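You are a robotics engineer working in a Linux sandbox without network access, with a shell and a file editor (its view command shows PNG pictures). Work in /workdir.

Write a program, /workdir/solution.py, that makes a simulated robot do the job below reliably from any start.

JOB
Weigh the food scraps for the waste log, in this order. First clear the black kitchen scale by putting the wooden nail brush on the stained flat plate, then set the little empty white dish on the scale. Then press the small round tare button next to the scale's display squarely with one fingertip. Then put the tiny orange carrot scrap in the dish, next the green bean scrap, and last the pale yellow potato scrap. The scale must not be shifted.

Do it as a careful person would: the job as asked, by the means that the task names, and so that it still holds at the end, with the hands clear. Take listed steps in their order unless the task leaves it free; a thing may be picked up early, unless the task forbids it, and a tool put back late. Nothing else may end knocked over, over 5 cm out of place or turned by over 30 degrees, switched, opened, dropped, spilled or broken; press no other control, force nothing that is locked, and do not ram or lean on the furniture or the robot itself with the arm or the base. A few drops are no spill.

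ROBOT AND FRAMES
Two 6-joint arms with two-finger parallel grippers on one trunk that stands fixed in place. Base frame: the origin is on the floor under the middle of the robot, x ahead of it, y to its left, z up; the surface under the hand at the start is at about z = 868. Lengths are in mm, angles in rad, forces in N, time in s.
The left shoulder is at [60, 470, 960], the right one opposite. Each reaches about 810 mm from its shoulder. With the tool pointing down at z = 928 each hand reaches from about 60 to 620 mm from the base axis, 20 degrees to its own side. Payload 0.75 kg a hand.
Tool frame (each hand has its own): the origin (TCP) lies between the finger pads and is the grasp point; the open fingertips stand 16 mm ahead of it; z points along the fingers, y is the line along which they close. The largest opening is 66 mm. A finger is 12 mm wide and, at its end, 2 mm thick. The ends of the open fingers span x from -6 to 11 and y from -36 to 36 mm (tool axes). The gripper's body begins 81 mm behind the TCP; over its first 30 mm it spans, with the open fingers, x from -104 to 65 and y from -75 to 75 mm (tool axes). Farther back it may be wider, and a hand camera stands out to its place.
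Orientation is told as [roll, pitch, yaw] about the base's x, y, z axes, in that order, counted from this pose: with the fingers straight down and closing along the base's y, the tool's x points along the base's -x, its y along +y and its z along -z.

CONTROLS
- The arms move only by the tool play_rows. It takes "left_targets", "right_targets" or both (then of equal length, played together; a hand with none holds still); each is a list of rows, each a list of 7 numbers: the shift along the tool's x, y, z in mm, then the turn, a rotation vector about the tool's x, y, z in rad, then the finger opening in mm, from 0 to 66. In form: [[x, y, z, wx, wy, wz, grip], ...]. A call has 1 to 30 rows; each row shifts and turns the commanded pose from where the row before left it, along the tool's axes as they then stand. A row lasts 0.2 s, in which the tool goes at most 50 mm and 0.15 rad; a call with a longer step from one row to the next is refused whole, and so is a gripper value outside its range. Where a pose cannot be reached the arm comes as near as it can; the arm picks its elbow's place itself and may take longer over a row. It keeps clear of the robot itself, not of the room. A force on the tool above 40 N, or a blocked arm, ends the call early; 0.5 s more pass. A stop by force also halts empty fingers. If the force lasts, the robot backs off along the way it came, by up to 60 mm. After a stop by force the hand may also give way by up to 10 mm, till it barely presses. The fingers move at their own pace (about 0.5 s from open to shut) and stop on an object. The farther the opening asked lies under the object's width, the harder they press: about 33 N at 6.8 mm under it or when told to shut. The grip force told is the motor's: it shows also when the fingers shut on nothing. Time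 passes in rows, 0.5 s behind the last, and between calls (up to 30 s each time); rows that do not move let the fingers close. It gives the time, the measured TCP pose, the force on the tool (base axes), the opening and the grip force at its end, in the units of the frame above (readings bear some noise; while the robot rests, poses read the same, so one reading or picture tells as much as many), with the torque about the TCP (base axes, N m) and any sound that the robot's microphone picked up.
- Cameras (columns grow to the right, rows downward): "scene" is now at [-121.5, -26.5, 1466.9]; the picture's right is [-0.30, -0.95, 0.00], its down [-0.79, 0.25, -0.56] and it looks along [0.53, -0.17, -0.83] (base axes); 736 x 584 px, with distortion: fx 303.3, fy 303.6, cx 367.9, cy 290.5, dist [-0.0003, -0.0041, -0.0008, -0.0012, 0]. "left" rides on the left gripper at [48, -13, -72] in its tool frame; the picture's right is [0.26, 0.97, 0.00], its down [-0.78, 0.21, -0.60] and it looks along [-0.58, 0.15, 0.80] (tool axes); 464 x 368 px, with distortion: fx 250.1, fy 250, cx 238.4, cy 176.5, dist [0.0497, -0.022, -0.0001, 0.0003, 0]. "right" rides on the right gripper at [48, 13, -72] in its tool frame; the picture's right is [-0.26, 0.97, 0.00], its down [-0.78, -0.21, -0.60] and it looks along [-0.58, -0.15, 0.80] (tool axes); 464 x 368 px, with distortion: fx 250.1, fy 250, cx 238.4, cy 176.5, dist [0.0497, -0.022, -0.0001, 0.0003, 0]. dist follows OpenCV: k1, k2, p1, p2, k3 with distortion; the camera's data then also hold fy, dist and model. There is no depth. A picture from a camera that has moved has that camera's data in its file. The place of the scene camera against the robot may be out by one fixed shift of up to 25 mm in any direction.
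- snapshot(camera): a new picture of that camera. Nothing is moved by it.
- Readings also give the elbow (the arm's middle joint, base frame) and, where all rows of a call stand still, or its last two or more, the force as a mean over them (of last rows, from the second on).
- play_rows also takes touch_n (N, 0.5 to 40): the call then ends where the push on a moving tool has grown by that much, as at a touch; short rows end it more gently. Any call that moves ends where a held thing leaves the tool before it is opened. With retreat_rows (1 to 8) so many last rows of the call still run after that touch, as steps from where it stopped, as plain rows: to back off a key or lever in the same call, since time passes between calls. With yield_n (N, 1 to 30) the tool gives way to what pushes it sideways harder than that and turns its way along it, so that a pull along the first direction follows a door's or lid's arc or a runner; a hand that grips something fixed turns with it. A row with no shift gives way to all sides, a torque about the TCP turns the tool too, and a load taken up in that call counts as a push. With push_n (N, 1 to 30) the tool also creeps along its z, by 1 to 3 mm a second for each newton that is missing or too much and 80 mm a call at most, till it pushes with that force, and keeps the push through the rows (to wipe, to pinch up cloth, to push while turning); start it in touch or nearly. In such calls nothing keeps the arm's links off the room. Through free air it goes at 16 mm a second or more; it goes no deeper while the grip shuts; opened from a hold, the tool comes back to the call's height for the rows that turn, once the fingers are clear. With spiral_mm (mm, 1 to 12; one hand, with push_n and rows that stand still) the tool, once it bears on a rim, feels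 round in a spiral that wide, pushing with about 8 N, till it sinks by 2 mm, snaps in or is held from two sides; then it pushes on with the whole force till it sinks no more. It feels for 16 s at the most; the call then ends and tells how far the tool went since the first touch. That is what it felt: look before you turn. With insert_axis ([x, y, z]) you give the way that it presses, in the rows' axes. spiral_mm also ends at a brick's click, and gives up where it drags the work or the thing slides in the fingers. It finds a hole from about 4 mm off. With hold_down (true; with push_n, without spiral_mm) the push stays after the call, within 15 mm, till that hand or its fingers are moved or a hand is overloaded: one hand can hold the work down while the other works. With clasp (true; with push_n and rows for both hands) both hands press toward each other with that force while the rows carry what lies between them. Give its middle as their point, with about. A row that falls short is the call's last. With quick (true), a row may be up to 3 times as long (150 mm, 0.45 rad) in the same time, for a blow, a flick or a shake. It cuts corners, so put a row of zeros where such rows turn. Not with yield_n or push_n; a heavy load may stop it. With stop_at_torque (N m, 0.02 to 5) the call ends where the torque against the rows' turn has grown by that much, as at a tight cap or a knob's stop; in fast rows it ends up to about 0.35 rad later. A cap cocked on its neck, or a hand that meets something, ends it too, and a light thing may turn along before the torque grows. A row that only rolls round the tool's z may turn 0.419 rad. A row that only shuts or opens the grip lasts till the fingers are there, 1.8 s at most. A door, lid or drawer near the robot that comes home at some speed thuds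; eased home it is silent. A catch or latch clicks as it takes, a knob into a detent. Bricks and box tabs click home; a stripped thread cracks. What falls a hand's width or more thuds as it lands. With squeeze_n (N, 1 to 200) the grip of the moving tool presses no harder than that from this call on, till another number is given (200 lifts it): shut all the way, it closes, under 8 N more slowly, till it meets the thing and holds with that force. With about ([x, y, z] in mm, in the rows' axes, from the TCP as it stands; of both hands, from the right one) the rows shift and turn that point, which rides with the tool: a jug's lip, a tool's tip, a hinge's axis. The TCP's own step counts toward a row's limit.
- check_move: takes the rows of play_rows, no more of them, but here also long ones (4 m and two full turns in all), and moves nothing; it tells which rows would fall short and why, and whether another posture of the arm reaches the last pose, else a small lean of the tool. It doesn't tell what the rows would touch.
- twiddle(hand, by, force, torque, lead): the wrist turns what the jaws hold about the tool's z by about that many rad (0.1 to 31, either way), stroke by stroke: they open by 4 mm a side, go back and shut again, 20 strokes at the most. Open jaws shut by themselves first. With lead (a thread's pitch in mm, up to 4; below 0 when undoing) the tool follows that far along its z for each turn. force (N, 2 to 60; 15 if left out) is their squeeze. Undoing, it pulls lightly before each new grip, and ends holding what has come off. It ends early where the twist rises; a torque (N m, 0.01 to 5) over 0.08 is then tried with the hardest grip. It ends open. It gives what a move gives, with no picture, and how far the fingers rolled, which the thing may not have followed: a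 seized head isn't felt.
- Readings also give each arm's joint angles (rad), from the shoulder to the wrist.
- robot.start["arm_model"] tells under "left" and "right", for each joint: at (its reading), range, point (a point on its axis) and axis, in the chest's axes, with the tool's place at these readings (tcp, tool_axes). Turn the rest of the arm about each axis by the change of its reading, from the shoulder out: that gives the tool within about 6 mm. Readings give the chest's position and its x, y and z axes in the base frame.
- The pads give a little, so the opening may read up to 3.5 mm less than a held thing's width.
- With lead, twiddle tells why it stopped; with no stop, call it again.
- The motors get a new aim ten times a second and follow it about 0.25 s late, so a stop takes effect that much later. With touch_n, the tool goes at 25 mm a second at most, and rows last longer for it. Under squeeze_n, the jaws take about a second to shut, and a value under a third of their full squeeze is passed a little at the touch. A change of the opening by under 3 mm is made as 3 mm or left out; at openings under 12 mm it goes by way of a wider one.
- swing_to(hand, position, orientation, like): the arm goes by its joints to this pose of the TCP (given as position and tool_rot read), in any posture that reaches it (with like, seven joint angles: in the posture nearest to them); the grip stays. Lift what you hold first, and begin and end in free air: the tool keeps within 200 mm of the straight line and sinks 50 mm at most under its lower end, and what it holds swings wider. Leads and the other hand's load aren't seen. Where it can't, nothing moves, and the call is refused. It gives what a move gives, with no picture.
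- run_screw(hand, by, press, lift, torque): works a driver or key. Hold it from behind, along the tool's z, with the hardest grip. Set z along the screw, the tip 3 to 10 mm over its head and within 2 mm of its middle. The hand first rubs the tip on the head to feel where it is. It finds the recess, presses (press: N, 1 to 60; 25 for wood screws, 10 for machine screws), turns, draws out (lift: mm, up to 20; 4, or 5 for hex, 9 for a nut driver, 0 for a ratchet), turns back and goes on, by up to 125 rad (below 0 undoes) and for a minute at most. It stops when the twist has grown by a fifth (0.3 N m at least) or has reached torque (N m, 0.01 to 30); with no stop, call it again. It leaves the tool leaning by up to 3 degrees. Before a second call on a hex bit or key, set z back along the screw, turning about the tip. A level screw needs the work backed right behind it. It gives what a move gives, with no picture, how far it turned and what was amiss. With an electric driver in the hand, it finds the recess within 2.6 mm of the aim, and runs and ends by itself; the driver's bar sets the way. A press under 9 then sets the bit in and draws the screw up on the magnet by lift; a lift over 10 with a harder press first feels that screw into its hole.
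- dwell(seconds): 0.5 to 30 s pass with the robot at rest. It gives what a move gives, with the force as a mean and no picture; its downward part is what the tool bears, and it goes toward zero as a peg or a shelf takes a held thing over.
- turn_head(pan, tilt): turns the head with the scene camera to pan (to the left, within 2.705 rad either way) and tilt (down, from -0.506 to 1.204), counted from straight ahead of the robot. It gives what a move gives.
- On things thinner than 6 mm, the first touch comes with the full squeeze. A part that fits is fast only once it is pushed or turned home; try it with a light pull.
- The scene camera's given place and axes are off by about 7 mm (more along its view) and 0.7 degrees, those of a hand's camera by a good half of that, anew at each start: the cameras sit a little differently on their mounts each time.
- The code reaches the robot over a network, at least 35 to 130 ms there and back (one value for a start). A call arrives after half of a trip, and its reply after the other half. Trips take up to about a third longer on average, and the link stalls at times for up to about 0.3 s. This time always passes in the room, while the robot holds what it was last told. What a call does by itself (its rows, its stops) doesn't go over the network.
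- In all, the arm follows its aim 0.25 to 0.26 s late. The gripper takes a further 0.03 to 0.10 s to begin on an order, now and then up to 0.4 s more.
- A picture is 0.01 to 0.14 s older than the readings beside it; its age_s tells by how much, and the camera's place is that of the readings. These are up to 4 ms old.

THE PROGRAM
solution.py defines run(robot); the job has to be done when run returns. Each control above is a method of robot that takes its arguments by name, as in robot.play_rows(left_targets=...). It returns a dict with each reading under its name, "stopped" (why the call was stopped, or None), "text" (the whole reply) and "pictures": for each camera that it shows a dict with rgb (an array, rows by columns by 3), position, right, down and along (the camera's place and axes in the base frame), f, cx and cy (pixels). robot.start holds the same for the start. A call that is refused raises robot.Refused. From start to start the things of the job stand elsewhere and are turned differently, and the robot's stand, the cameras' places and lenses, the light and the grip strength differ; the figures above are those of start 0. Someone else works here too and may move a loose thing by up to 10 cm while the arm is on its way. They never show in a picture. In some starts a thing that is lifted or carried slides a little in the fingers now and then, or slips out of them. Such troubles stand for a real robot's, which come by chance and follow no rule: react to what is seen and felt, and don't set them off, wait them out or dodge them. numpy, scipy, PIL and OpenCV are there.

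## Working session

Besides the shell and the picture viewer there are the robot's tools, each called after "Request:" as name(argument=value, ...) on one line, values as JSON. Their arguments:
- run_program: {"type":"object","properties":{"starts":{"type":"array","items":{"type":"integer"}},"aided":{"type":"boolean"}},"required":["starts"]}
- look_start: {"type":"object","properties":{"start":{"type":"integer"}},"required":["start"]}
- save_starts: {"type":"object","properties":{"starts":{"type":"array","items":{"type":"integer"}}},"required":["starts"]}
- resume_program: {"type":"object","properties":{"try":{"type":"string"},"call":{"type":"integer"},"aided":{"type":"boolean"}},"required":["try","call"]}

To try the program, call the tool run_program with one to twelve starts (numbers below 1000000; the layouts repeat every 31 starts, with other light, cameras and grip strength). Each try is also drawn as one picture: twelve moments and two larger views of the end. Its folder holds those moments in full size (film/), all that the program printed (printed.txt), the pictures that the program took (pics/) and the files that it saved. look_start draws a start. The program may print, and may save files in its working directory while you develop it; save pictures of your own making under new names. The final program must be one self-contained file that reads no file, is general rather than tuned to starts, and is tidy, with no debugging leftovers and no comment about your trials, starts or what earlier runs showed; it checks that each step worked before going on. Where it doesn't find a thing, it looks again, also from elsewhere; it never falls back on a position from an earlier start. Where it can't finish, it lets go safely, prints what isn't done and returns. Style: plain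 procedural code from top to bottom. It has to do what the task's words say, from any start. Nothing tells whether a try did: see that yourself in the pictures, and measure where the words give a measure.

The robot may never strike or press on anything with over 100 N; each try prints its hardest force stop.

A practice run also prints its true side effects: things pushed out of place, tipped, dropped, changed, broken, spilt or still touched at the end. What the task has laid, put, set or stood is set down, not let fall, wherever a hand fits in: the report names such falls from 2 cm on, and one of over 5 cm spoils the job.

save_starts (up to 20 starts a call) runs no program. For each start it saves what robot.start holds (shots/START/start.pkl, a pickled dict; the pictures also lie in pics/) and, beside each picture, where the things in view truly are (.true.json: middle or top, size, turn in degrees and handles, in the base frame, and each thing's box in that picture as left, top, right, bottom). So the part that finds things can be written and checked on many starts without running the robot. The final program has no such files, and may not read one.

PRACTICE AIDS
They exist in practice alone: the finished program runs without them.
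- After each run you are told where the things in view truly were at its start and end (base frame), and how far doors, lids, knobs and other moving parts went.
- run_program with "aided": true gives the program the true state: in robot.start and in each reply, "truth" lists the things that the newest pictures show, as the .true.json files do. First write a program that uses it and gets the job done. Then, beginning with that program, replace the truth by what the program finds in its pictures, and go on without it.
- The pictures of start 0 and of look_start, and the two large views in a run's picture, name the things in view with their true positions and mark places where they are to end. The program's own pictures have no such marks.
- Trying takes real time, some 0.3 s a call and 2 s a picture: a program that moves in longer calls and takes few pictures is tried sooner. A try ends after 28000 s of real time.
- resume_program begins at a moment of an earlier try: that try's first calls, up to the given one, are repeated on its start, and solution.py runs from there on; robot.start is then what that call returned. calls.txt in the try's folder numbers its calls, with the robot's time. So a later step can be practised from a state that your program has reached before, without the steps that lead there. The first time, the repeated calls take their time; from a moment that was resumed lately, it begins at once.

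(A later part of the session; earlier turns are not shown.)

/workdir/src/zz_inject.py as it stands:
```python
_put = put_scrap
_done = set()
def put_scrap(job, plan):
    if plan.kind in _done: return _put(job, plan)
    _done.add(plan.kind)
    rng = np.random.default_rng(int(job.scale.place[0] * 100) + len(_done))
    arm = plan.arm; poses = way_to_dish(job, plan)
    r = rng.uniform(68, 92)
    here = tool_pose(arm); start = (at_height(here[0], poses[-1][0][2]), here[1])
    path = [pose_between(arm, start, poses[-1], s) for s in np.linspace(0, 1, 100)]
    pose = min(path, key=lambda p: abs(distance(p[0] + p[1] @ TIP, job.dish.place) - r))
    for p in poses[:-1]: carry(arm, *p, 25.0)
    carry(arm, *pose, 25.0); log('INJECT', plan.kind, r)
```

Request:
run_program(starts=[10,20,21,22], aided=true)

```text
start 10: the program ran to its end; ended at 1165 s after 832 calls; force stops 0; side effects: potato scrap was let fall 2 cm into its place; picture: runs/017_start10/film.png
truly, at the start (base frame, mm): nail brush middle [348.0, 22.0, 903.0], turned -90.0 degrees; used plate middle [605.0, 40.0, 878.0], turned 102.0 degrees; tablet dish middle [381.0, 270.0, 883.0], turned 101.0 degrees; kitchen scale pan top [348.0, 22.0, 886.0], turned -90.0 degrees; kitchen scale tare button middle [244.0, -33.0, 887.0], slid to -0.0 (shut 0.0, open 2.0); carrot scrap middle [446.0, -157.0, 871.0], turned -57.0 degrees; bean scrap middle [299.0, -170.0, 871.0], turned 119.0 degrees; kitchen scale middle [330.0, 22.0, 877.0], turned -90.0 degrees; dial middle [290.0, -258.0, 916.0], turned to 0.0 degrees (shut 0.0, open 355.0); kitchen timer middle [290.0, -258.0, 885.0], turned -90.0 degrees; top bench drawer unit drawer middle [468.0, 150.0, 744.0], slid to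 0.0 (shut 0.0, open 475.0)
truly, at the end (base frame, mm): nail brush middle [603.0, 39.0, 891.0], turned -40.0 degrees; used plate middle [605.0, 40.0, 878.0], turned 102.0 degrees; tablet dish middle [358.0, 52.0, 901.0], turned 77.0 degrees; kitchen scale pan top [348.0, 22.0, 886.0], turned -90.0 degrees; kitchen scale tare button middle [244.0, -33.0, 887.0], slid to -0.0 (shut 0.0, open 2.0); carrot scrap middle [368.0, 60.0, 897.0], turned -109.0 degrees; bean scrap middle [353.0, 42.0, 897.0], turned 62.0 degrees; potato scrap middle [344.0, 26.0, 897.0], turned 86.0 degrees; kitchen scale middle [330.0, 22.0, 877.0], turned -90.0 degrees; dial middle [290.0, -258.0, 916.0], turned to 0.0 degrees (shut 0.0, open 355.0); kitchen timer middle [290.0, -258.0, 885.0], turned -90.0 degrees
truly, parts that move: kitchen scale tare button slides from 0 (shut) to 2 (open) mm: -0 at the start, -0 to 2 on the way, -0 at the end; dial turns from 0 (shut) to 355 (open) degrees: 0 at the start, 0 to 0 on the way, 0 at the end; top bench drawer unit drawer slides from 0 (shut) to 475 (open) mm: 0 at the start, 0 to 0 on the way, 0 at the end; second bench drawer unit drawer slides from 0 (shut) to 475 (open) mm: 0 at the start, 0 to 0 on the way, 0 at the end; green wash button slides from 0 (shut) to 4 (open) mm: -0 at the start, -0 to -0 on the way, -0 at the end; red stop button slides from 0 (shut) to 4 (open) mm: -0 at the start, -0 to -0 on the way, -0 at the end; belt switch turns from 0 (shut) to 50 (open) degrees: 0 at the start, 0 to 0 on the way, 0 at the end; main switch turns from 0 (shut) to 90 (open) degrees: 0 at the start, 0 to 0 on the way, 0 at the end
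Done: the brush is on the plate, the scale is tared and the three scraps are in the dish.

start 20: the program ran to its end; ended at 567 s after 388 calls; force stops 0; side effects: none; picture: runs/017_start20/film.png
truly, at the start (base frame, mm): nail brush middle [354.0, 56.0, 903.0], turned -96.0 degrees; used plate middle [647.0, 77.0, 878.0], turned -163.0 degrees; tablet dish middle [367.0, 299.0, 883.0], turned 126.0 degrees; kitchen scale pan top [354.0, 56.0, 886.0], turned -96.0 degrees; kitchen scale tare button middle [245.0, 12.0, 887.0], slid to -0.0 (shut 0.0, open 2.0); carrot scrap middle [346.0, -166.0, 871.0], turned 143.0 degrees; bean scrap middle [334.0, -115.0, 871.0], turned -129.0 degrees; potato scrap middle [427.0, -238.0, 871.0], turned -133.0 degrees; kitchen scale middle [336.0, 58.0, 877.0], turned -96.0 degrees; dial middle [290.0, -232.0, 916.0], turned to 0.0 degrees (shut 0.0, open 355.0); kitchen timer middle [290.0, -232.0, 885.0], turned -90.0 degrees; top bench drawer unit drawer middle [468.0, 200.0, 744.0], slid to 0.0 (shut 0.0, open 475.0)
truly, at the end (base frame, mm): nail brush middle [638.0, 83.0, 891.0], turned -33.0 degrees; used plate middle [647.0, 77.0, 878.0], turned -163.0 degrees; tablet dish middle [343.0, 54.0, 901.0], turned 98.0 degrees; kitchen scale pan top [354.0, 56.0, 886.0], turned -96.0 degrees; kitchen scale tare button middle [245.0, 12.0, 887.0], slid to -0.0 (shut 0.0, open 2.0); carrot scrap middle [368.0, 52.0, 897.0], turned -132.0 degrees; bean scrap middle [335.0, 44.0, 897.0], turned 59.0 degrees; potato scrap middle [333.0, 65.0, 897.0], turned -46.0 degrees; kitchen scale middle [336.0, 58.0, 877.0], turned -96.0 degrees; dial middle [290.0, -232.0, 916.0], turned to 0.0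 degrees (shut 0.0, open 355.0); kitchen timer middle [290.0, -232.0, 885.0], turned -90.0 degrees
truly, parts that move: kitchen scale tare button slides from 0 (shut) to 2 (open) mm: -0 at the start, -0 to 2 on the way, -0 at the end; dial turns from 0 (shut) to 355 (open) degrees: 0 at the start, 0 to 0 on the way, 0 at the end; top bench drawer unit drawer slides from 0 (shut) to 475 (open) mm: 0 at the start, 0 to 0 on the way, 0 at the end; second bench drawer unit drawer slides from 0 (shut) to 475 (open) mm: 0 at the start, 0 to 0 on the way, 0 at the end; red stop button slides from 0 (shut) to 4 (open) mm: -0 at the start, -0 to -0 on the way, -0 at the end; green wash button slides from 0 (shut) to 4 (open) mm: -0 at the start, -0 to -0 on the way, -0 at the end; belt switch turns from 0 (shut) to 50 (open) degrees: 0 at the start, 0 to 0 on the way, 0 at the end; main switch turns from 0 (shut) to 90 (open) degrees: 0 at the start, 0 to 0 on the way, 0 at the end
Done: the brush is on the plate, the scale is tared and the three scraps are in the dish.

start 21: the program ran to its end; ended at 948 s after 574 calls; force stops 0; side effects: none; picture: runs/017_start21/film.png
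truly, at the start (base frame, mm): nail brush middle [348.0, 29.0, 903.0], turned -90.0 degrees; used plate middle [630.0, 119.0, 878.0], turned -15.0 degrees; tablet dish middle [359.0, 296.0, 883.0], turned 67.0 degrees; kitchen scale pan top [348.0, 29.0, 886.0], turned -90.0 degrees; kitchen scale tare button middle [244.0, -26.0, 887.0], slid to -0.0 (shut 0.0, open 2.0); carrot scrap middle [233.0, -227.0, 871.0], turned -177.0 degrees; bean scrap middle [383.0, -270.0, 871.0], turned 115.0 degrees; potato scrap middle [385.0, -88.0, 871.0], turned 11.0 degrees; kitchen scale middle [330.0, 29.0, 877.0], turned -90.0 degrees; dial middle [290.0, -251.0, 916.0], turned to 0.0 degrees (shut 0.0, open 355.0); kitchen timer middle [290.0, -251.0, 885.0], turned -90.0 degrees; top bench drawer unit drawer middle [468.0, 300.0, 744.0], slid to 0.0 (shut 0.0, open 475.0)
truly, at the end (base frame, mm): nail brush middle [637.0, 122.0, 891.0], turned -32.0 degrees; used plate middle [630.0, 119.0, 878.0], turned -15.0 degrees; tablet dish middle [332.0, 58.0, 901.0], turned 31.0 degrees; kitchen scale pan top [348.0, 29.0, 886.0], turned -90.0 degrees; kitchen scale tare button middle [244.0, -26.0, 887.0], slid to -0.0 (shut 0.0, open 2.0); carrot scrap middle [356.0, 59.0, 897.0], turned -137.0 degrees; bean scrap middle [326.0, 43.0, 897.0], turned -19.0 degrees; potato scrap middle [325.0, 75.0, 897.0], turned -54.0 degrees; kitchen scale middle [330.0, 29.0, 877.0], turned -90.0 degrees; dial middle [290.0, -251.0, 916.0], turned to 0.0 degrees (shut 0.0, open 355.0); kitchen timer middle [290.0, -251.0, 885.0], turned -90.0 degrees
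truly, parts that move: kitchen scale tare button slides from 0 (shut) to 2 (open) mm: -0 at the start, -0 to 2 on the way, -0 at the end; dial turns from 0 (shut) to 355 (open) degrees: 0 at the start, 0 to 0 on the way, 0 at the end; top bench drawer unit drawer slides from 0 (shut) to 475 (open) mm: 0 at the start, 0 to 0 on the way, 0 at the end; second bench drawer unit drawer slides from 0 (shut) to 475 (open) mm: 0 at the start, 0 to 0 on the way, 0 at the end; red stop button slides from 0 (shut) to 4 (open) mm: -0 at the start, -0 to -0 on the way, -0 at the end; green wash button slides from 0 (shut) to 4 (open) mm: -0 at the start, -0 to -0 on the way, -0 at the end; belt switch turns from 0 (shut) to 50 (open) degrees: 0 at the start, 0 to 0 on the way, 0 at the end; left bench cupboard door turns from 0 (shut) to 108 (open) degrees: 0 at the start, 0 to 0 on the way, 0 at the end
Done: the brush is on the plate, the scale is tared and the three scraps are in the dish.

start 22: the program ran to its end; ended at 742 s after 458 calls; force stops 0; side effects: none; picture: runs/017_start22/film.png
truly, at the start (base frame, mm): nail brush middle [380.0, 16.0, 903.0], turned -95.0 degrees; used plate middle [600.0, -9.0, 878.0], turned -90.0 degrees; tablet dish middle [422.0, 218.0, 883.0], turned -149.0 degrees; kitchen scale pan top [380.0, 16.0, 886.0], turned -95.0 degrees; kitchen scale tare button middle [272.0, -31.0, 887.0], slid to -0.0 (shut 0.0, open 2.0); carrot scrap middle [285.0, -198.0, 871.0], turned -67.0 degrees; bean scrap middle [427.0, -280.0, 871.0], turned -160.0 degrees; potato scrap middle [392.0, -244.0, 871.0], turned 59.0 degrees; kitchen scale middle [362.0, 17.0, 877.0], turned -95.0 degrees; dial middle [340.0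, -289.0, 916.0], turned to 0.0 degrees (shut 0.0, open 355.0); kitchen timer middle [340.0, -289.0, 885.0], turned -90.0 degrees; top bench drawer unit drawer middle [518.0, 150.0, 744.0], slid to 0.0 (shut 0.0, open 475.0)
truly, at the end (base frame, mm): nail brush middle [591.0, -8.0, 891.0], turned -137.0 degrees; used plate middle [600.0, -9.0, 878.0], turned -90.0 degrees; tablet dish middle [357.0, 47.0, 901.0], turned -179.0 degrees; kitchen scale pan top [380.0, 16.0, 886.0], turned -94.0 degrees; kitchen scale tare button middle [273.0, -31.0, 887.0], slid to -0.0 (shut 0.0, open 2.0); carrot scrap middle [376.0, 40.0, 897.0], turned -136.0 degrees; bean scrap middle [357.0, 37.0, 897.0], turned -121.0 degrees; potato scrap middle [354.0, 68.0, 897.0], turned 170.0 degrees; kitchen scale middle [362.0, 17.0, 877.0], turned -94.0 degrees; dial middle [340.0, -289.0, 916.0], turned to 0.0 degrees (shut 0.0, open 355.0); kitchen timer middle [340.0, -289.0, 885.0], turned -90.0 degrees
truly, parts that move: kitchen scale tare button slides from 0 (shut) to 2 (open) mm: -0 at the start, -0 to 2 on the way, -0 at the end; dial turns from 0 (shut) to 355 (open) degrees: 0 at the start, 0 to 0 on the way, 0 at the end; top bench drawer unit drawer slides from 0 (shut) to 475 (open) mm: 0 at the start, 0 to 0 on the way, 0 at the end; second bench drawer unit drawer slides from 0 (shut) to 475 (open) mm: 0 at the start, 0 to 0 on the way, 0 at the end; red stop button slides from 0 (shut) to 4 (open) mm: -0 at the start, -0 to -0 on the way, -0 at the end; green wash button slides from 0 (shut) to 4 (open) mm: -0 at the start, -0 to -0 on the way, -0 at the end; left bench cupboard door turns from 0 (shut) to 108 (open) degrees: 0 at the start, 0 to 0 on the way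, 0 at the end
Done: the brush is on the plate, the scale is tared and the three scraps are in the dish.
```

```bash
cd /workdir && python3 brief.py 017
```

```text
017_start10 BP left [-90.5 40. ] | bg 35.20 | DP left | carried t3 | set t4 | #89 heard: click | text 28.00 | SP r sl0./20. room 50.73 | zf -5.36 | off [-1.2 1. ] [-1.3 0.9] | pinch 10.00 | INJECT carrot 89.05 | SP r sl35./20. room 7.81 | zf 0.06 | off [-2.9 2.2] [-3.9 2.4] | pinch 13.60 | #177 SLIP z913.4 | SP r sl42./20. room 6.13 | zf -0.78 | off [-4.5 -0.4] [-6.3 -0.3] | zf -0.21 | off [-1.8 -1.2] [-3.2 -0. ] | pinch 5.60 | SP r sl0./10. room 12.52 | zf -3.56 | off [-1.7 -2.2] [-1.8 -2.1] | pinch 9.20 | INJECT bean 81.27 | uncover right 64.75 31.66 23.81 | SP r sl10./10. room 11.65 | zf -5.44 | off [-4.1 -0.6] [-2.7 -1. ] | zf -0.15 | off [ 0.9 -3.6] [ 3.2 -3.5] | pinch 0.00 | SP r sl20./10. room 12.61 | zf -7.15 | off [-8.6 -0.4] [-6.6 -1.4] | zf 0.21 | off [-2.8 -2.4] [-0.3 -3.2] | pinch 14.40 | #404 SLIP z919.5 | SP r sl20./10. room 12.99 | zf -5.80 | off [-7.2 1.1] [-5.9 -0.1] | zf 0.21 | off [-2.2 0.7] [-0.8 -0.3] | pinch 14.00 | SP r sl20./10. room 12.21 | zf -6.09 | off [-6.4 1.1] [-5.4 -0.3] | zf 0.22 | off [-4.2 0.5] [-2.5 -0.8] | zf 0.09 | off [-2.7 0.4] [-1. -1.] | pinch 14.20 | SP r sl10./10. room 6.00 | zf -7.82 | off [-7.1 1. ] [-5.7 -0.7] | zf -0.20 | off [-2.8 -0.5] [-0.9 -1.8] | pinch 11.80 | SP r sl20./10. room 7.36 | zf -6.11 | off [-8. 0.5] [-6.3 -1.1] | zf -0.21 | off [-4. -1.6] [-1.8 -3.3] | zf 0.10 | off [-3. -1.3] [-0.8 -2.5] | pinch 8.40 | #687 SLIP z923.4 | SP r sl20./10. room 5.18 | zf -6.56 | off [-8.3 0.4] [-6.5 -1.6] | zf 0.32 | off [-2.3 -0.3] [-0.3 -1.4] | pinch 8.60 | SP r sl0./20. room 14.73 | zf -5.30 | off [-0.8 0.1] [0.3 0.4] | pinch 15.40 | INJECT potato 88.61 | SP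 r sl-10./20. room 14.02 | zf -7.37 | off [-1.3 1.3] [-1.5 2.7] | pinch 10.00 | #818 SLIP z945.4

017_start20 BP left [-94.8 40. ] | #20 brush seen None | BP left [-89.7 40. ] | bg 35.10 | DP left | carried t5 | set t16 | #103 heard: click | #114 text None | text 28.50 | SP r sl0./20. room 15.00 | zf -2.06 | off [-1.2 -0.2] [-1.6 -0.1] | pinch 16.20 | INJECT carrot 85.61 | uncover left 119.29 10.27 23.37 | SP r sl-10./20. room 10.97 | zf -1.22 | off [0.2 1.6] [0.2 1.9] | pinch 9.20 | SP r sl0./10. room 23.13 | zf -1.30 | off [2.2 1.1] [2.1 1. ] | pinch 9.50 | INJECT bean 73.94 | SP r sl0./10. room 20.19 | zf 0.21 | off [0.8 0.7] [0.6 0.5] | pinch 8.60 | SP r sl0./20. room 39.00 | zf -0.41 | off [ 0.5 -2.2] [ 0.5 -2.3] | pinch 9.50 | INJECT potato 70.23 | SP r sl20./20. room 13.72 | zf 2.21 | off [-3. 0.1] [-3.2 0.4] | pinch 15.40

017_start21 BP left [-90.6 35. ] | bg 35.00 | DP left | carried t3 | set t0 | #100 heard: click | text 28.50 | SP r sl10./20. room 10.78 | zf -2.96 | off [-2.8 2.1] [-3.1 1.7] | pinch 10.30 | INJECT carrot 83.64 | SP r sl0./20. room 17.52 | zf 0.83 | off [ 1.7 -0.5] [ 1.3 -0.6] | pinch 9.00 | SP r sl0./10. room 11.67 | zf 0.56 | off [ 1.5 -1.3] [ 1.3 -1.4] | pinch 9.40 | INJECT bean 73.33 | uncover right 111.24 14.71 23.55 | SP r sl-10./10. room 10.81 | zf -0.33 | SP r sl-10./10. room 10.83 | zf -0.53 | SP r sl-10./10. room 10.62 | zf -0.70 | SP r sl-10./10. room 10.19 | zf -0.55 | SP r sl-10./10. room 10.24 | zf -0.76 | off [0.6 0.9] [0.5 0.9] | pinch 15.80 | SP r sl0./20. room 14.00 | zf -1.64 | off [-0.1 -1.7] [-0.1 -1.7] | pinch 16.00 | INJECT potato 71.00 | SP r sl20./20. room 15.72 | #452 scrap seen 20 None | uncover right 111.94 8.22 23.49 | SP l sl10./0. room 5.52 | zf -1.70 | off [-2.6 0.5] [-1.7 1.2] | pinch 4.30 | #501 dish under None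 | SP l sl10./0. room 6.97 | zf -1.36 | off [-0.9 0.7] [-1.6 0.7] | pinch 9.40

017_start22 BP right [85.4 40. ] | bg 35.00 | DP left | carried t0 | set t2 | #91 heard: click | text 28.00 | SP r sl0./20. room 20.00 | #113 scrap seen 0 None | SP r sl20./20. room 14.43 | zf 1.82 | off [ 0.1 -0.8] [ 0.5 -0.6] | pinch 5.00 | INJECT carrot 88.42 | SP r sl0./20. room 20.36 | zf -3.55 | off [-1.9 0.2] [-1.5 0.5] | pinch 5.60 | SP r sl0./10. room 14.45 | zf 0.48 | off [-1. 1.6] [-0.8 0.9] | pinch 9.00 | INJECT bean 80.76 | SP r sl-10./10. room 11.14 | zf -4.00 | off [-0.4 0.5] [0.5 0.3] | pinch 0.00 | uncover left 147.52 17.67 19.28 | SP r sl-10./10. room 12.42 | zf -4.55 | off [-0.7 -0.5] [-0.5 -0.4] | pinch 9.30 | SP r sl0./20. room 10.26 | zf 3.20 | off [0.5 1.1] [0.3 0.4] | pinch 9.90 | INJECT potato 80.78 | SP r sl-20./20. room 7.30 | zf -7.24 | off [ 1.1 -6.6] [ 1.2 -4.6] | pinch 15.80
```

```bash
cd /workdir && wc -l src/*.py && cat build.py && cat src/a_head.py
```

```text
  107 src/a_head.py
  349 src/b_vision.py
  293 src/c_arms.py
  375 src/d_job.py
  349 src/e_rest.py
   45 src/z_debug.py
   13 src/zz_inject.py
 1531 total
import sys,glob
s=''.join(open(f).read() for f in sorted(glob.glob('src/[a-y]_*.py')))
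if 'final' in sys.argv: s=''.join(l for l in s.splitlines(True) if not l.rstrip().endswith('#DBG'))
else: s+=open('src/z_debug.py').read()
if 'inject' in sys.argv: s+=open('src/zz_inject.py').read()
compile(s,'solution.py','exec');open('solution.py','w').write(s)
"""Weigh the food scraps: brush to the plate, dish on the scale, tare, then carrot, bean and potato.

The scene camera gives a map of the counter. Each hand camera is calibrated against its own fingers,
finds the arm's true lean and offset from the outlines of the scale and the dish, and guides every
grasp and the key press. Heights are confirmed by touch. Lengths are in mm, angles in rad.
"""
from types import SimpleNamespace

import cv2
import numpy as np
from scipy.optimize import least_squares
from scipy.spatial.transform import Rotation

# The things of the job. Places on the scale count from its middle, x away from its display.
COUNTER_Z = 868.0
WORK_MIDDLE, WORK_SPAN = np.array([450.0, -20.0]), np.array([290.0, 600.0])
SCALE_LENGTH, SCALE_WIDTH, SCALE_TOP = 220.0, 170.0, COUNTER_Z + 18
PAN_PLACE = np.array([18.0, 0.0])
DISPLAY_PLACE, DISPLAY_SIZE = np.array([-86.0, 0.0]), np.array([24.0, 60.0])
BUTTON_PLACE, BUTTON_RADIUS, BUTTON_TOP = np.array([-86.0, -55.0]), 8.5, SCALE_TOP + 3
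DISH_RADIUS, DISH_HEIGHT, DISH_FLOOR = 65.0, 29.0, 8.0
PLATE_RADIUS, PLATE_HEIGHT, PLATE_FLOOR = 100.0, 19.0, 6.0
BRUSH_LENGTH, BRUSH_WIDTH, BRUSH_HEIGHT, BRUSH_WOOD = 95.0, 36.0, 34.0, 18.0
TIMER_RADIUS, TIMER_HEIGHT = 33.0, 58.0
SCRAP_RADIUS, SCRAP_MIDDLE = 9.0, 3.0
SCRAP_HUES = {"carrot": (13, 30.5), "bean": (62, 105), "potato": (38, 56)}

# The hand, in tool axes: the middle and the ends of the fingertips' edge, and the open jaws.
TIP = np.array([3.5, 0.0, 16.0])
TIP_ENDS = np.array([[-1.4, 0.0, 16.0], [8.3, 0.0, 16.0]])
OPEN = 66.0
DOWN = np.diag([-1.0, 1.0, -1.0])
UP = np.array([0.0, 0.0, 1.0])


class Trouble(Exception):
    """A step cannot be finished."""


# ---------------------------------------------------------------- geometry

def turn(vector):
    return Rotation.from_rotvec(vector).as_matrix()


def turn_vector(matrix):
    return Rotation.from_matrix(matrix).as_rotvec()


def heading(angle):
    return np.array([np.cos(angle), np.sin(angle)])


def bearing(vector):
    return np.arctan2(vector[1], vector[0])


def wrap(angle, period=2 * np.pi):
    return (angle + period / 2) % period - period / 2


def spin(points, angle):
    """Points of the plane, turned about the origin."""
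    return np.asarray(points) @ np.array([heading(angle), heading(angle + np.pi / 2)])


def at_height(points, z):
    points = np.asarray(points, float)[..., :2]
    return np.concatenate([points, np.full(points.shape[:-1] + (1,), z)], axis=-1)


def distance(a, b):
    """Distance as seen from above."""
    return np.linalg.norm(np.asarray(a)[..., :2] - np.asarray(b)[..., :2], axis=-1)


def circle_outline(radius, count=90):
    normals = heading(np.linspace(0, 2 * np.pi, count, endpoint=False)).T
    return radius * normals, normals


def box_outline(length, width, corner, spacing):
    """Points and outward normals of a rectangle with round corners."""
    points, normals = [], []
    for side, (depth, span) in enumerate([(length, width), (width, length)] * 2):
        half = span / 2 - corner
        along = np.linspace(-half, half, int(2 * half / spacing) + 1)
        arc = heading(np.linspace(0, np.pi / 2, 7)[1:-1]).T
        edge = np.vstack([np.c_[np.full(len(along), depth / 2), along],
                          [depth / 2 - corner, half] + corner * arc])
        points.append(spin(edge, side * np.pi / 2))
        normals.append(spin(np.vstack([np.tile([1.0, 0.0], (len(along), 1)), arc]), side * np.pi / 2))
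    return np.vstack(points), np.vstack(normals)


def make_shape(outline, height, outside):
    """An outline at a height over its foot; outside is +1 if it is brighter around it, else -1."""
    return SimpleNamespace(points=outline[0], normals=outline[1], height=height, outside=outside)


SCALE = make_shape(box_outline(SCALE_LENGTH, SCALE_WIDTH, 20, 6), SCALE_TOP - COUNTER_Z, 1)
DISH = make_shape(circle_outline(DISH_RADIUS), DISH_HEIGHT, -1)
PLATE = make_shape(circle_outline(PLATE_RADIUS), PLATE_HEIGHT, -1)
BRUSH = make_shape(box_outline(BRUSH_LENGTH, BRUSH_WIDTH, 11, 40), BRUSH_HEIGHT, -1)
DISPLAY = make_shape(box_outline(*DISPLAY_SIZE, 0.5, 2), 0.0, -1)
```

```bash
cd /workdir && cat src/b_vision.py
```

```text
# ---------------------------------------------------------------- pictures

def camera_pose(picture):
    axes = np.c_[picture["right"], picture["down"], picture["along"]]
    return np.array(picture["position"], float), Rotation.from_matrix(axes).as_matrix()


def make_view(picture, position, axes, pivot=None):
    """A picture with its camera's pose; a correction of its lean turns it about the pivot."""
    rgb = picture["rgb"].astype(np.float32)
    free = np.zeros(rgb.shape[:2], np.float32)
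    free[3:-3, 3:-3] = 1
    return SimpleNamespace(
        rgb=rgb, gray=cv2.GaussianBlur(rgb.mean(axis=2), (0, 0), 0.7), free=free,
        position=position, axes=axes, pivot=position if pivot is None else pivot,
        focal=np.array([picture["f"], picture.get("fy", picture["f"])], float),
        centre=np.array([picture["cx"], picture["cy"]], float),
        dist=np.array(picture.get("dist", np.zeros(5)), float))


def corrected(view, lean, shift):
    """The same view with its camera turned about the pivot and shifted."""
    rotation = turn(lean)
    return SimpleNamespace(**{**vars(view), "axes": rotation @ view.axes, "pivot": view.pivot + shift,
                              "position": view.pivot + rotation @ (view.position - view.pivot) + shift})


def project(view, points):
    local = (np.asarray(points, float) - view.position) @ view.axes
    flat = local[..., :2] / np.maximum(local[..., 2:], 1e-3)
    x, y = np.clip(flat[..., 0], -1.3, 1.3), np.clip(flat[..., 1], -1.1, 1.1)
    k1, k2, p1, p2, k3 = view.dist
    r2 = x * x + y * y
    bent = flat * (1 + r2 * (k1 + r2 * (k2 + r2 * k3)))[..., None] + np.stack(
        [2 * p1 * x * y + p2 * (r2 + 2 * x * x), p1 * (r2 + 2 * y * y) + 2 * p2 * x * y], axis=-1)
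    return np.clip(view.centre + view.focal * bent, -5000, 5000)


def sight_lines(view, pixels):
    flat = (np.asarray(pixels, float) - view.centre) / view.focal
    flat = cv2.undistortPoints(flat.reshape(-1, 1, 2), np.eye(3), view.dist).reshape(flat.shape)
    return at_height(flat, 1.0) @ view.axes.T


def on_plane(view, pixels, z):
    """Where the pixels' lines of sight meet a level plane."""
    lines = sight_lines(view, pixels)
    return view.position[:2] + lines[..., :2] * (z - view.position[2]) / np.minimum(lines[..., 2:], -0.05)


def sample(image, pixels, border=cv2.BORDER_REPLICATE):
    pixels = np.asarray(pixels, np.float32)
    grid = pixels.reshape(-1, 1, 2) if pixels.ndim < 3 else pixels
    values = cv2.remap(image, grid, None, cv2.INTER_LINEAR, borderMode=border)
    return values.reshape(pixels.shape[:-1] + image.shape[2:])


def in_sight(view, pixels):
    return sample(view.free, pixels, cv2.BORDER_CONSTANT) > 0.99


def plane_grid(middle, span, step, yaw=0.0):
    xs, ys = (np.arange(-int(half / step), int(half / step) + 1) * step for half in span)
    return np.asarray(middle)[:2] + spin(np.stack(np.meshgrid(xs, ys, indexing="ij"), axis=-1), yaw)


def find_edges(view, points, tangents, reach, sign):
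    """Seeks the strongest step in brightness across each point of a line in space.

    Returns the steps' pixels, the line's normals in the picture, and which steps are distinct.
    """
    pixels = project(view, points)
    along = project(view, points + 0.1 * tangents) - pixels
    along /= np.linalg.norm(along, axis=1, keepdims=True) + 1e-9
    normals = np.c_[-along[:, 1], along[:, 0]]
    offsets = np.arange(-reach - 1, reach + 1.1, 0.5)
    profile = sample(view.gray, pixels[:, None] + offsets[:, None] * normals[:, None])
    steps = sign * (profile[:, 4:] - profile[:, :-4])
    best = np.clip(steps.argmax(axis=1), 1, steps.shape[1] - 2)
    before, peak, after = (steps[np.arange(len(best)), best + k] for k in (-1, 0, 1))
    fine = np.clip((before - after) / np.minimum(before - 2 * peak + after, -1e-6), -1, 1)
    found = pixels + normals * (offsets[best + 2] + 0.25 * fine)[:, None]
    distinct = (peak > 3) & (peak >= np.maximum(before, after))
    return found, normals, distinct & in_sight(view, pixels) & in_sight(view, found)


# ---------------------------------------------------------------- the fingers in a hand's picture

def finger_edges(opening):
    """Points and tangents of the straight edges that outline the two fingertips, in tool axes."""
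    points, tangents = [], []
    corners = np.array([[14.7, 15.3, -15], [8.3, 2.25, 16], [8.3, 0, 16], [-1.4, 0, 16], [-17.7, 4.5, -30]])
    for side in (-1, 1):
        finger = (corners + [0, opening / 2, 0]) * [1, side, 1]
        for first, count in ((0, 14), (2, 8), (3, 14)):
            edge = finger[first + 1] - finger[first]
            points.append(finger[first] + np.linspace(0.12, 0.88, count)[:, None] * edge)
            tangents.append(np.tile(side * edge / np.linalg.norm(edge), (count, 1)))
    return np.vstack(points), np.vstack(tangents)


def fit_mount(view, opening):
    """Corrects a hand camera's pose in tool axes till the fingers fit; also tells how well they do."""
    points, tangents = finger_edges(opening)
    normals = find_edges(view, points, tangents, 2, 1)[1]
    shifts = np.mgrid[-18:19:2, -18:19:2, -40:41:2].reshape(3, -1).T @ view.axes.T
    pixels = project(view, points - shifts[:, None])
    contrast = sample(view.gray, pixels + 5 * normals) - sample(view.gray, pixels - 5 * normals)
    guess = np.r_[0.0, 0.0, 0.0, shifts[np.clip(contrast, -40, 40).sum(axis=1).argmax()]]
    for reach in (10, 7, 5, 3, 2):
        found, normals, ok = find_edges(corrected(view, guess[:3], guess[3:]), points, tangents, reach, 1)

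        def misses(v):
            return ((project(corrected(view, v[:3], v[3:]), points) - found) * normals).sum(axis=1)

        guess = least_squares(lambda v: np.r_[misses(v)[ok], v[:3] / 0.02, v[3:] / 15], guess, loss="cauchy",
                              f_scale=max(0.6, reach / 4), x_scale=[0.01] * 3 + [1] * 3, max_nfev=20).x
    fitting = ok & (np.abs(misses(guess)) < 0.6)
    return corrected(view, guess[:3], guess[3:]), fitting.reshape(2, -1).mean(axis=1).min()


def hide_fingers(view, mount, opening):
    """Marks the part of a hand's picture that the fingers cover."""
    blade = [[8.3, 0, 16], [-1.4, 0, 16], [8.3, 2.3, 16], [-26, 7, -55], [20, 26, -42], [20, 5, -55], [-5, 35, -55]]
    knuckle = [[19, 3, -27], [27, 4, -36], [19, 21, -27], [27, 25, -36], [27, 28, -50], [20, 5, -55]]
    camera = SimpleNamespace(**{**vars(view), "position": mount[0], "axes": mount[1]})
    covered = np.zeros(view.free.shape, np.uint8)
    for side in (-1, 1):
        for part in (blade, knuckle):
            pixels = project(camera, (np.array(part) + [0, opening / 2, 0]) * [1, side, 1])
            cv2.fillConvexPoly(covered, cv2.convexHull(np.round(pixels).astype(np.int32)), 1)
    view.free[cv2.dilate(covered, np.ones((7, 7), np.uint8)) > 0] = 0


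# ---------------------------------------------------------------- outlines: scale, dish and plate

def outline_candidates(view, shape, foot, middle, span, yaws, count):
    """The likeliest places and yaws of an outline, from the edge directions in a view from above."""
    step = 2.0
    size = int(np.linalg.norm(shape.points, axis=1).max() / step) + 5
    grid = plane_grid(middle, np.broadcast_to(span, 2) + size * step, step)
    pixels = project(view, at_height(grid, foot + shape.height))
    top = cv2.GaussianBlur(sample(view.gray, pixels), (0, 0), 0.7)
    gx, gy = np.gradient(top)
    weight = cv2.erode(in_sight(view, pixels).astype(np.float32), np.ones((3, 3))) / (gx * gx + gy * gy + 6)
    field = np.dstack([(gx * gx - gy * gy) * weight, 2 * gx * gy * weight]).astype(np.float32)
    scores = []
    for yaw in yaws:
        cells = np.round(spin(shape.points, yaw) / step).astype(int) + size
        kernel = np.zeros((2 * size + 1, 2 * size + 1, 2), np.float32)
        kernel[cells[:, 0], cells[:, 1]] = heading(2 * (bearing(shape.normals.T) + yaw)).T
        scores.append(cv2.matchTemplate(field, cv2.GaussianBlur(kernel, (0, 0), 1.2), cv2.TM_CCORR))
    best, which = np.max(scores, axis=0), np.argmax(scores, axis=0)
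    candidates = []
    for _ in range(count):
        i, j = np.unravel_index(best.argmax(), best.shape)
        candidates.append((grid[i + size, j + size], yaws[which[i, j]]))
        best[max(i - 4, 0):i + 5, max(j - 4, 0):j + 5] = -np.inf
    return candidates


def fit_outline(view, shape, foot, place, yaw, lean_doubt, height_doubt, reaches):
    """Fits an outline's place and yaw together with the camera's lean and height."""
    count = len(shape.points)
    guess = np.zeros(6)

    def posed(v):
        return (corrected(view, [v[3], v[4], 0], v[5] * UP),
                at_height(place + v[:2] + spin(shape.points, yaw + v[2]), foot + shape.height))

    def misses(v):
        return ((project(*posed(v)) - found) * normals).sum(axis=1)

    for reach in reaches:
        tangents = at_height(spin(shape.normals, yaw + guess[2] + np.pi / 2), 0)
        found, normals, ok = find_edges(*posed(guess), tangents, reach, shape.outside)
        soft = max(0.5, reach / 4)

        def cost(v):
            off = misses(v)[ok] / soft
            return np.r_[np.sign(off) * np.sqrt(np.log1p(off * off)), v / doubts]

        doubts = np.array([30, 30, 0.2, lean_doubt, lean_doubt, height_doubt])
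        guess = least_squares(cost, guess, x_scale=doubts, max_nfev=15).x
    seen = in_sight(view, project(*posed(guess))).sum()
    fitting = (ok & (np.abs(misses(guess)) < 0.8)).sum()
    return SimpleNamespace(place=place + guess[:2], yaw=yaw + guess[2], foot=foot,
                           lean=np.array([guess[3], guess[4], 0]), rise=guess[5], view=posed(guess)[0],
                           share=fitting / count, quality=fitting / max(seen, 1))


def find_outline(view, shape, foot, middle, span, yaws=(0.0,), lean_doubt=0.003, height_doubt=2.0, share=0.3):
    """The best fit of an outline within span of the middle, or None."""
    reaches = (8, 6, 4, 3, 2) if lean_doubt > 0.005 else (3, 2, 2)
    fits = [fit_outline(view, shape, foot, place, yaw, lean_doubt, height_doubt, reaches)
            for place, yaw in outline_candidates(view, shape, foot, middle, span, yaws, 4)]
    best = max(fits, key=lambda fit: fit.share * fit.quality)
    return best if best.share > share and best.quality > 0.55 else None


# ---------------------------------------------------------------- colours: brush, timer and scraps

def true_colours(view):
    """The picture without its colour cast, taking the counter and the crockery as grey."""
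    rgb = cv2.GaussianBlur(view.rgb, (0, 0), 0.6)
    high, low = rgb.max(axis=2), rgb.min(axis=2)
    grey = (high > 70) & (high < 250) & (high - low < 0.27 * high) & (view.free > 0)
    if grey.sum() < 300:
        return rgb
    cast = np.median(rgb[grey] / rgb[grey].mean(axis=1, keepdims=True), axis=0)
    balanced = rgb / cast.astype(np.float32)
    glare = np.clip((low - 200) / 40, 0, 1)[..., None] * np.clip((high - 240) / 12, 0, 1)[..., None]
    return balanced + glare * (balanced.mean(axis=2, keepdims=True) - balanced)


def coloured_patches(view, hues, least_saturation):
    """Connected patches of a range of hues (in degrees), each as a mask with its window."""
    hue, saturation, value = cv2.split(cv2.cvtColor(true_colours(view), cv2.COLOR_RGB2HSV))
    mask = (((hue - hues[0]) % 360 < hues[1] - hues[0]) & (saturation > least_saturation)
            & (saturation * value > 16))
    count, labels, stats, _ = cv2.connectedComponentsWithStats(mask.astype(np.uint8))
    return [labels == k for k in range(1, count) if stats[k, cv2.CC_STAT_AREA] >= 60]


def patch_border(patch):
    contours = cv2.findContours(patch.astype(np.uint8), cv2.RETR_EXTERNAL, cv2.CHAIN_APPROX_NONE)[0]
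    return max(contours, key=len)[:, 0].astype(float)


def find_timer(view):
    """The place of the red timer that stands among the scraps, or None."""
    for patch in coloured_patches(view, (-20, 12), 0.5):
        border = on_plane(view, patch_border(patch), COUNTER_Z + TIMER_HEIGHT - 8)
        place, radius = cv2.minEnclosingCircle(border.astype(np.float32))
        if 24 < radius < 45 and (np.abs(place - WORK_MIDDLE) < WORK_SPAN).all():
            return np.array(place)
    return None


def brush_silhouette(view, place, yaw, foot):
    """The corners of the brush's wooden back as the view would show it."""
    top = foot + BRUSH_HEIGHT
    block = [at_height(place + spin(BRUSH.points * scale, yaw), z)
             for scale, z in (([0.95, 0.86], top), (1, top - 4), (1, top - BRUSH_WOOD))]
    corners = project(view, np.vstack(block))
    return corners[cv2.convexHull(corners.astype(np.float32), returnPoints=False)[:, 0]]


def find_brush(view, foot_at, middle, span):
    """Fits the brush's wooden back to the wood-coloured patches; foot_at gives what it would lie on."""
    clear = SimpleNamespace(free=cv2.erode(view.free, np.ones((3, 3))))
    fits = []
    for patch in coloured_patches(view, (16, 50), 0.27):
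        border = patch_border(patch)
        foot = foot_at(on_plane(view, border.mean(axis=0), SCALE_TOP + BRUSH_HEIGHT))
        level = foot + BRUSH_HEIGHT - BRUSH_WOOD / 2
        _, sides, angle = cv2.minAreaRect(on_plane(view, border, level).astype(np.float32))
        place = on_plane(view, border.mean(axis=0), level)
        border = border[in_sight(clear, border)]
        if (np.abs(place - middle) > span).any() or not 55 < max(sides) < 400 or len(border) < 30:
            continue
        pixel = np.linalg.norm(at_height(place, level) - view.position) / view.focal[0]

        def misses(v):
            hull = brush_silhouette(view, v[:2], v[2], foot + v[3])
            edges = np.roll(hull, -1, axis=0) - hull
            normals = np.c_[edges[:, 1], -edges[:, 0]] / (np.linalg.norm(edges, axis=1, keepdims=True) + 1e-9)
            return np.r_[(border @ normals.T - (hull * normals).sum(axis=1)).max(axis=1) * pixel, [v[3]] * 4]

        yaw = np.radians(angle) + (np.pi / 2 if sides[1] > sides[0] else 0)
        best = least_squares(misses, [*place, yaw, 0], loss="soft_l1", x_scale=[1, 1, 0.03, 1], max_nfev=40).x
        hull = np.round(brush_silhouette(view, best[:2], best[2], foot + best[3])).astype(np.int32)
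        body = cv2.fillConvexPoly(np.zeros(patch.shape, np.uint8), hull, 1) > 0
        overlap = (body & patch).sum() / ((body & (view.free > 0)) | patch).sum()
        if overlap > 0.62 and (body & patch).sum() > 0.45 * cv2.contourArea(hull):
            fits.append(SimpleNamespace(place=best[:2], yaw=best[2], foot=foot + best[3], overlap=overlap))
    return max(fits, key=lambda fit: fit.overlap, default=None)


def find_scraps(view, foot_behind, middle, span):
    """All small ovals in the scraps' hues within span of the middle, the most vivid first.

    foot_behind gives the height of what a thing seen at a pixel lies on.
    """
    rgb = true_colours(view)
    tint = (np.maximum(rgb[..., 0], rgb[..., 1]) - rgb[..., 2]) / (rgb.max(axis=2) + 25)
    vivid = rgb * np.maximum(tint, 0.01)[..., None] ** 2
    hues = cv2.cvtColor(cv2.GaussianBlur(vivid, (0, 0), 1.0), cv2.COLOR_RGB2HSV)[..., 0]
    nearest = np.argmin([np.abs(hues - np.mean(band)) for band in SCRAP_HUES.values()], axis=0)
    _, labels, stats, centres = cv2.connectedComponentsWithStats((tint > 0.13).astype(np.uint8))
    scraps = []
    for label in np.nonzero(stats[1:, cv2.CC_STAT_AREA] >= 4)[0] + 1:
        foot = foot_behind(centres[label])
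        place = on_plane(view, centres[label], foot + SCRAP_MIDDLE)
        pixel = np.linalg.norm(at_height(place, foot) - view.position) / view.focal[0]
        if (np.abs(place - middle) > span).any() or stats[label, 2:4].max() * pixel > 70:
            continue
        for index, (kind, (low, high)) in enumerate(SCRAP_HUES.items()):
            part = (labels == label) & (nearest == index)
            if part.sum() < max(4, 0.15 * stats[label, cv2.CC_STAT_AREA]):
                continue
            strength = np.percentile(tint[part], 85)
            pixels = np.argwhere(part & (tint > 0.55 * strength))[:, ::-1]
            if strength < 0.18 or len(pixels) < 4:
                continue
            spots = on_plane(view, pixels, foot + SCRAP_MIDDLE)
            lines = sight_lines(view, pixels)
            facing = lines / np.linalg.norm(lines, axis=1, keepdims=True) * pixel * view.focal[0]
            width, length = 4 * np.sqrt(np.abs(np.linalg.eigvalsh(np.cov(facing.T))[1:]))
            axes = np.linalg.eigh(np.cov(spots.T))[1]
            hue = cv2.cvtColor(vivid[part].mean(axis=0)[None, None], cv2.COLOR_RGB2HSV)[0, 0, 0]
            if low < hue < high and 7 < length < 27 and 3.5 < width < 17 and rgb[part].max(axis=1).mean() > 40:
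                scraps.append(SimpleNamespace(kind=kind, place=spots.mean(axis=0), yaw=bearing(axes[:, 1]),
                                              foot=foot, strength=strength))
                scraps[-1].hue, scraps[-1].size = hue, (length, width)  #DBG
    return sorted(scraps, key=lambda scrap: -scrap.strength)


# ---------------------------------------------------------------- the tare button and the display

def find_button(view, middle, yaw):
    """The place of the button near the middle, by the white T on its cap, or None."""
    step = 0.4
    x, y = np.moveaxis(plane_grid([0, 0], [7, 7], step), -1, 0)
    letter = ((np.abs(x - 3.9) < 1.1) & (np.abs(y) < 4.1)) | ((np.abs(x - 0.3) < 4.7) & (np.abs(y) < 1.2))
    letter = cv2.GaussianBlur(letter.astype(np.float32), (0, 0), 0.6 / step)
    grid = plane_grid(middle, [27, 22], step, yaw)
    top = sample(view.gray, project(view, at_height(grid, BUTTON_TOP)))
    scores = cv2.matchTemplate(top, letter, cv2.TM_CCOEFF_NORMED)
    i, j = np.unravel_index(scores.argmax(), scores.shape)
    log('button score', scores.max())  #DBG
    return grid[i + len(letter) // 2, j + len(letter) // 2] if scores.max() > 0.7 else None


def text_width(view, middle, yaw):
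    """How wide the display's text is, or None if it cannot be read in this view."""
    display = find_outline(view, DISPLAY, SCALE_TOP, middle, 18, (yaw,), height_doubt=8.0, share=0.6)
    if display is None:
        return None
    step = 0.5
    pixels = project(display.view, at_height(plane_grid(display.place, [6, 27.5], step, display.yaw), SCALE_TOP))
    face = sample(view.gray, pixels)
    blank = cv2.morphologyEx(face, cv2.MORPH_CLOSE, np.ones((1, 15)), borderType=cv2.BORDER_REPLICATE)
    ink = np.percentile(1 - face / (blank + 1), 85, axis=0)
    if not in_sight(view, pixels).all() or ink.max() < 0.15:
        return None
    return step * np.ptp(np.nonzero(ink > 0.45 * ink.max())[0])
```

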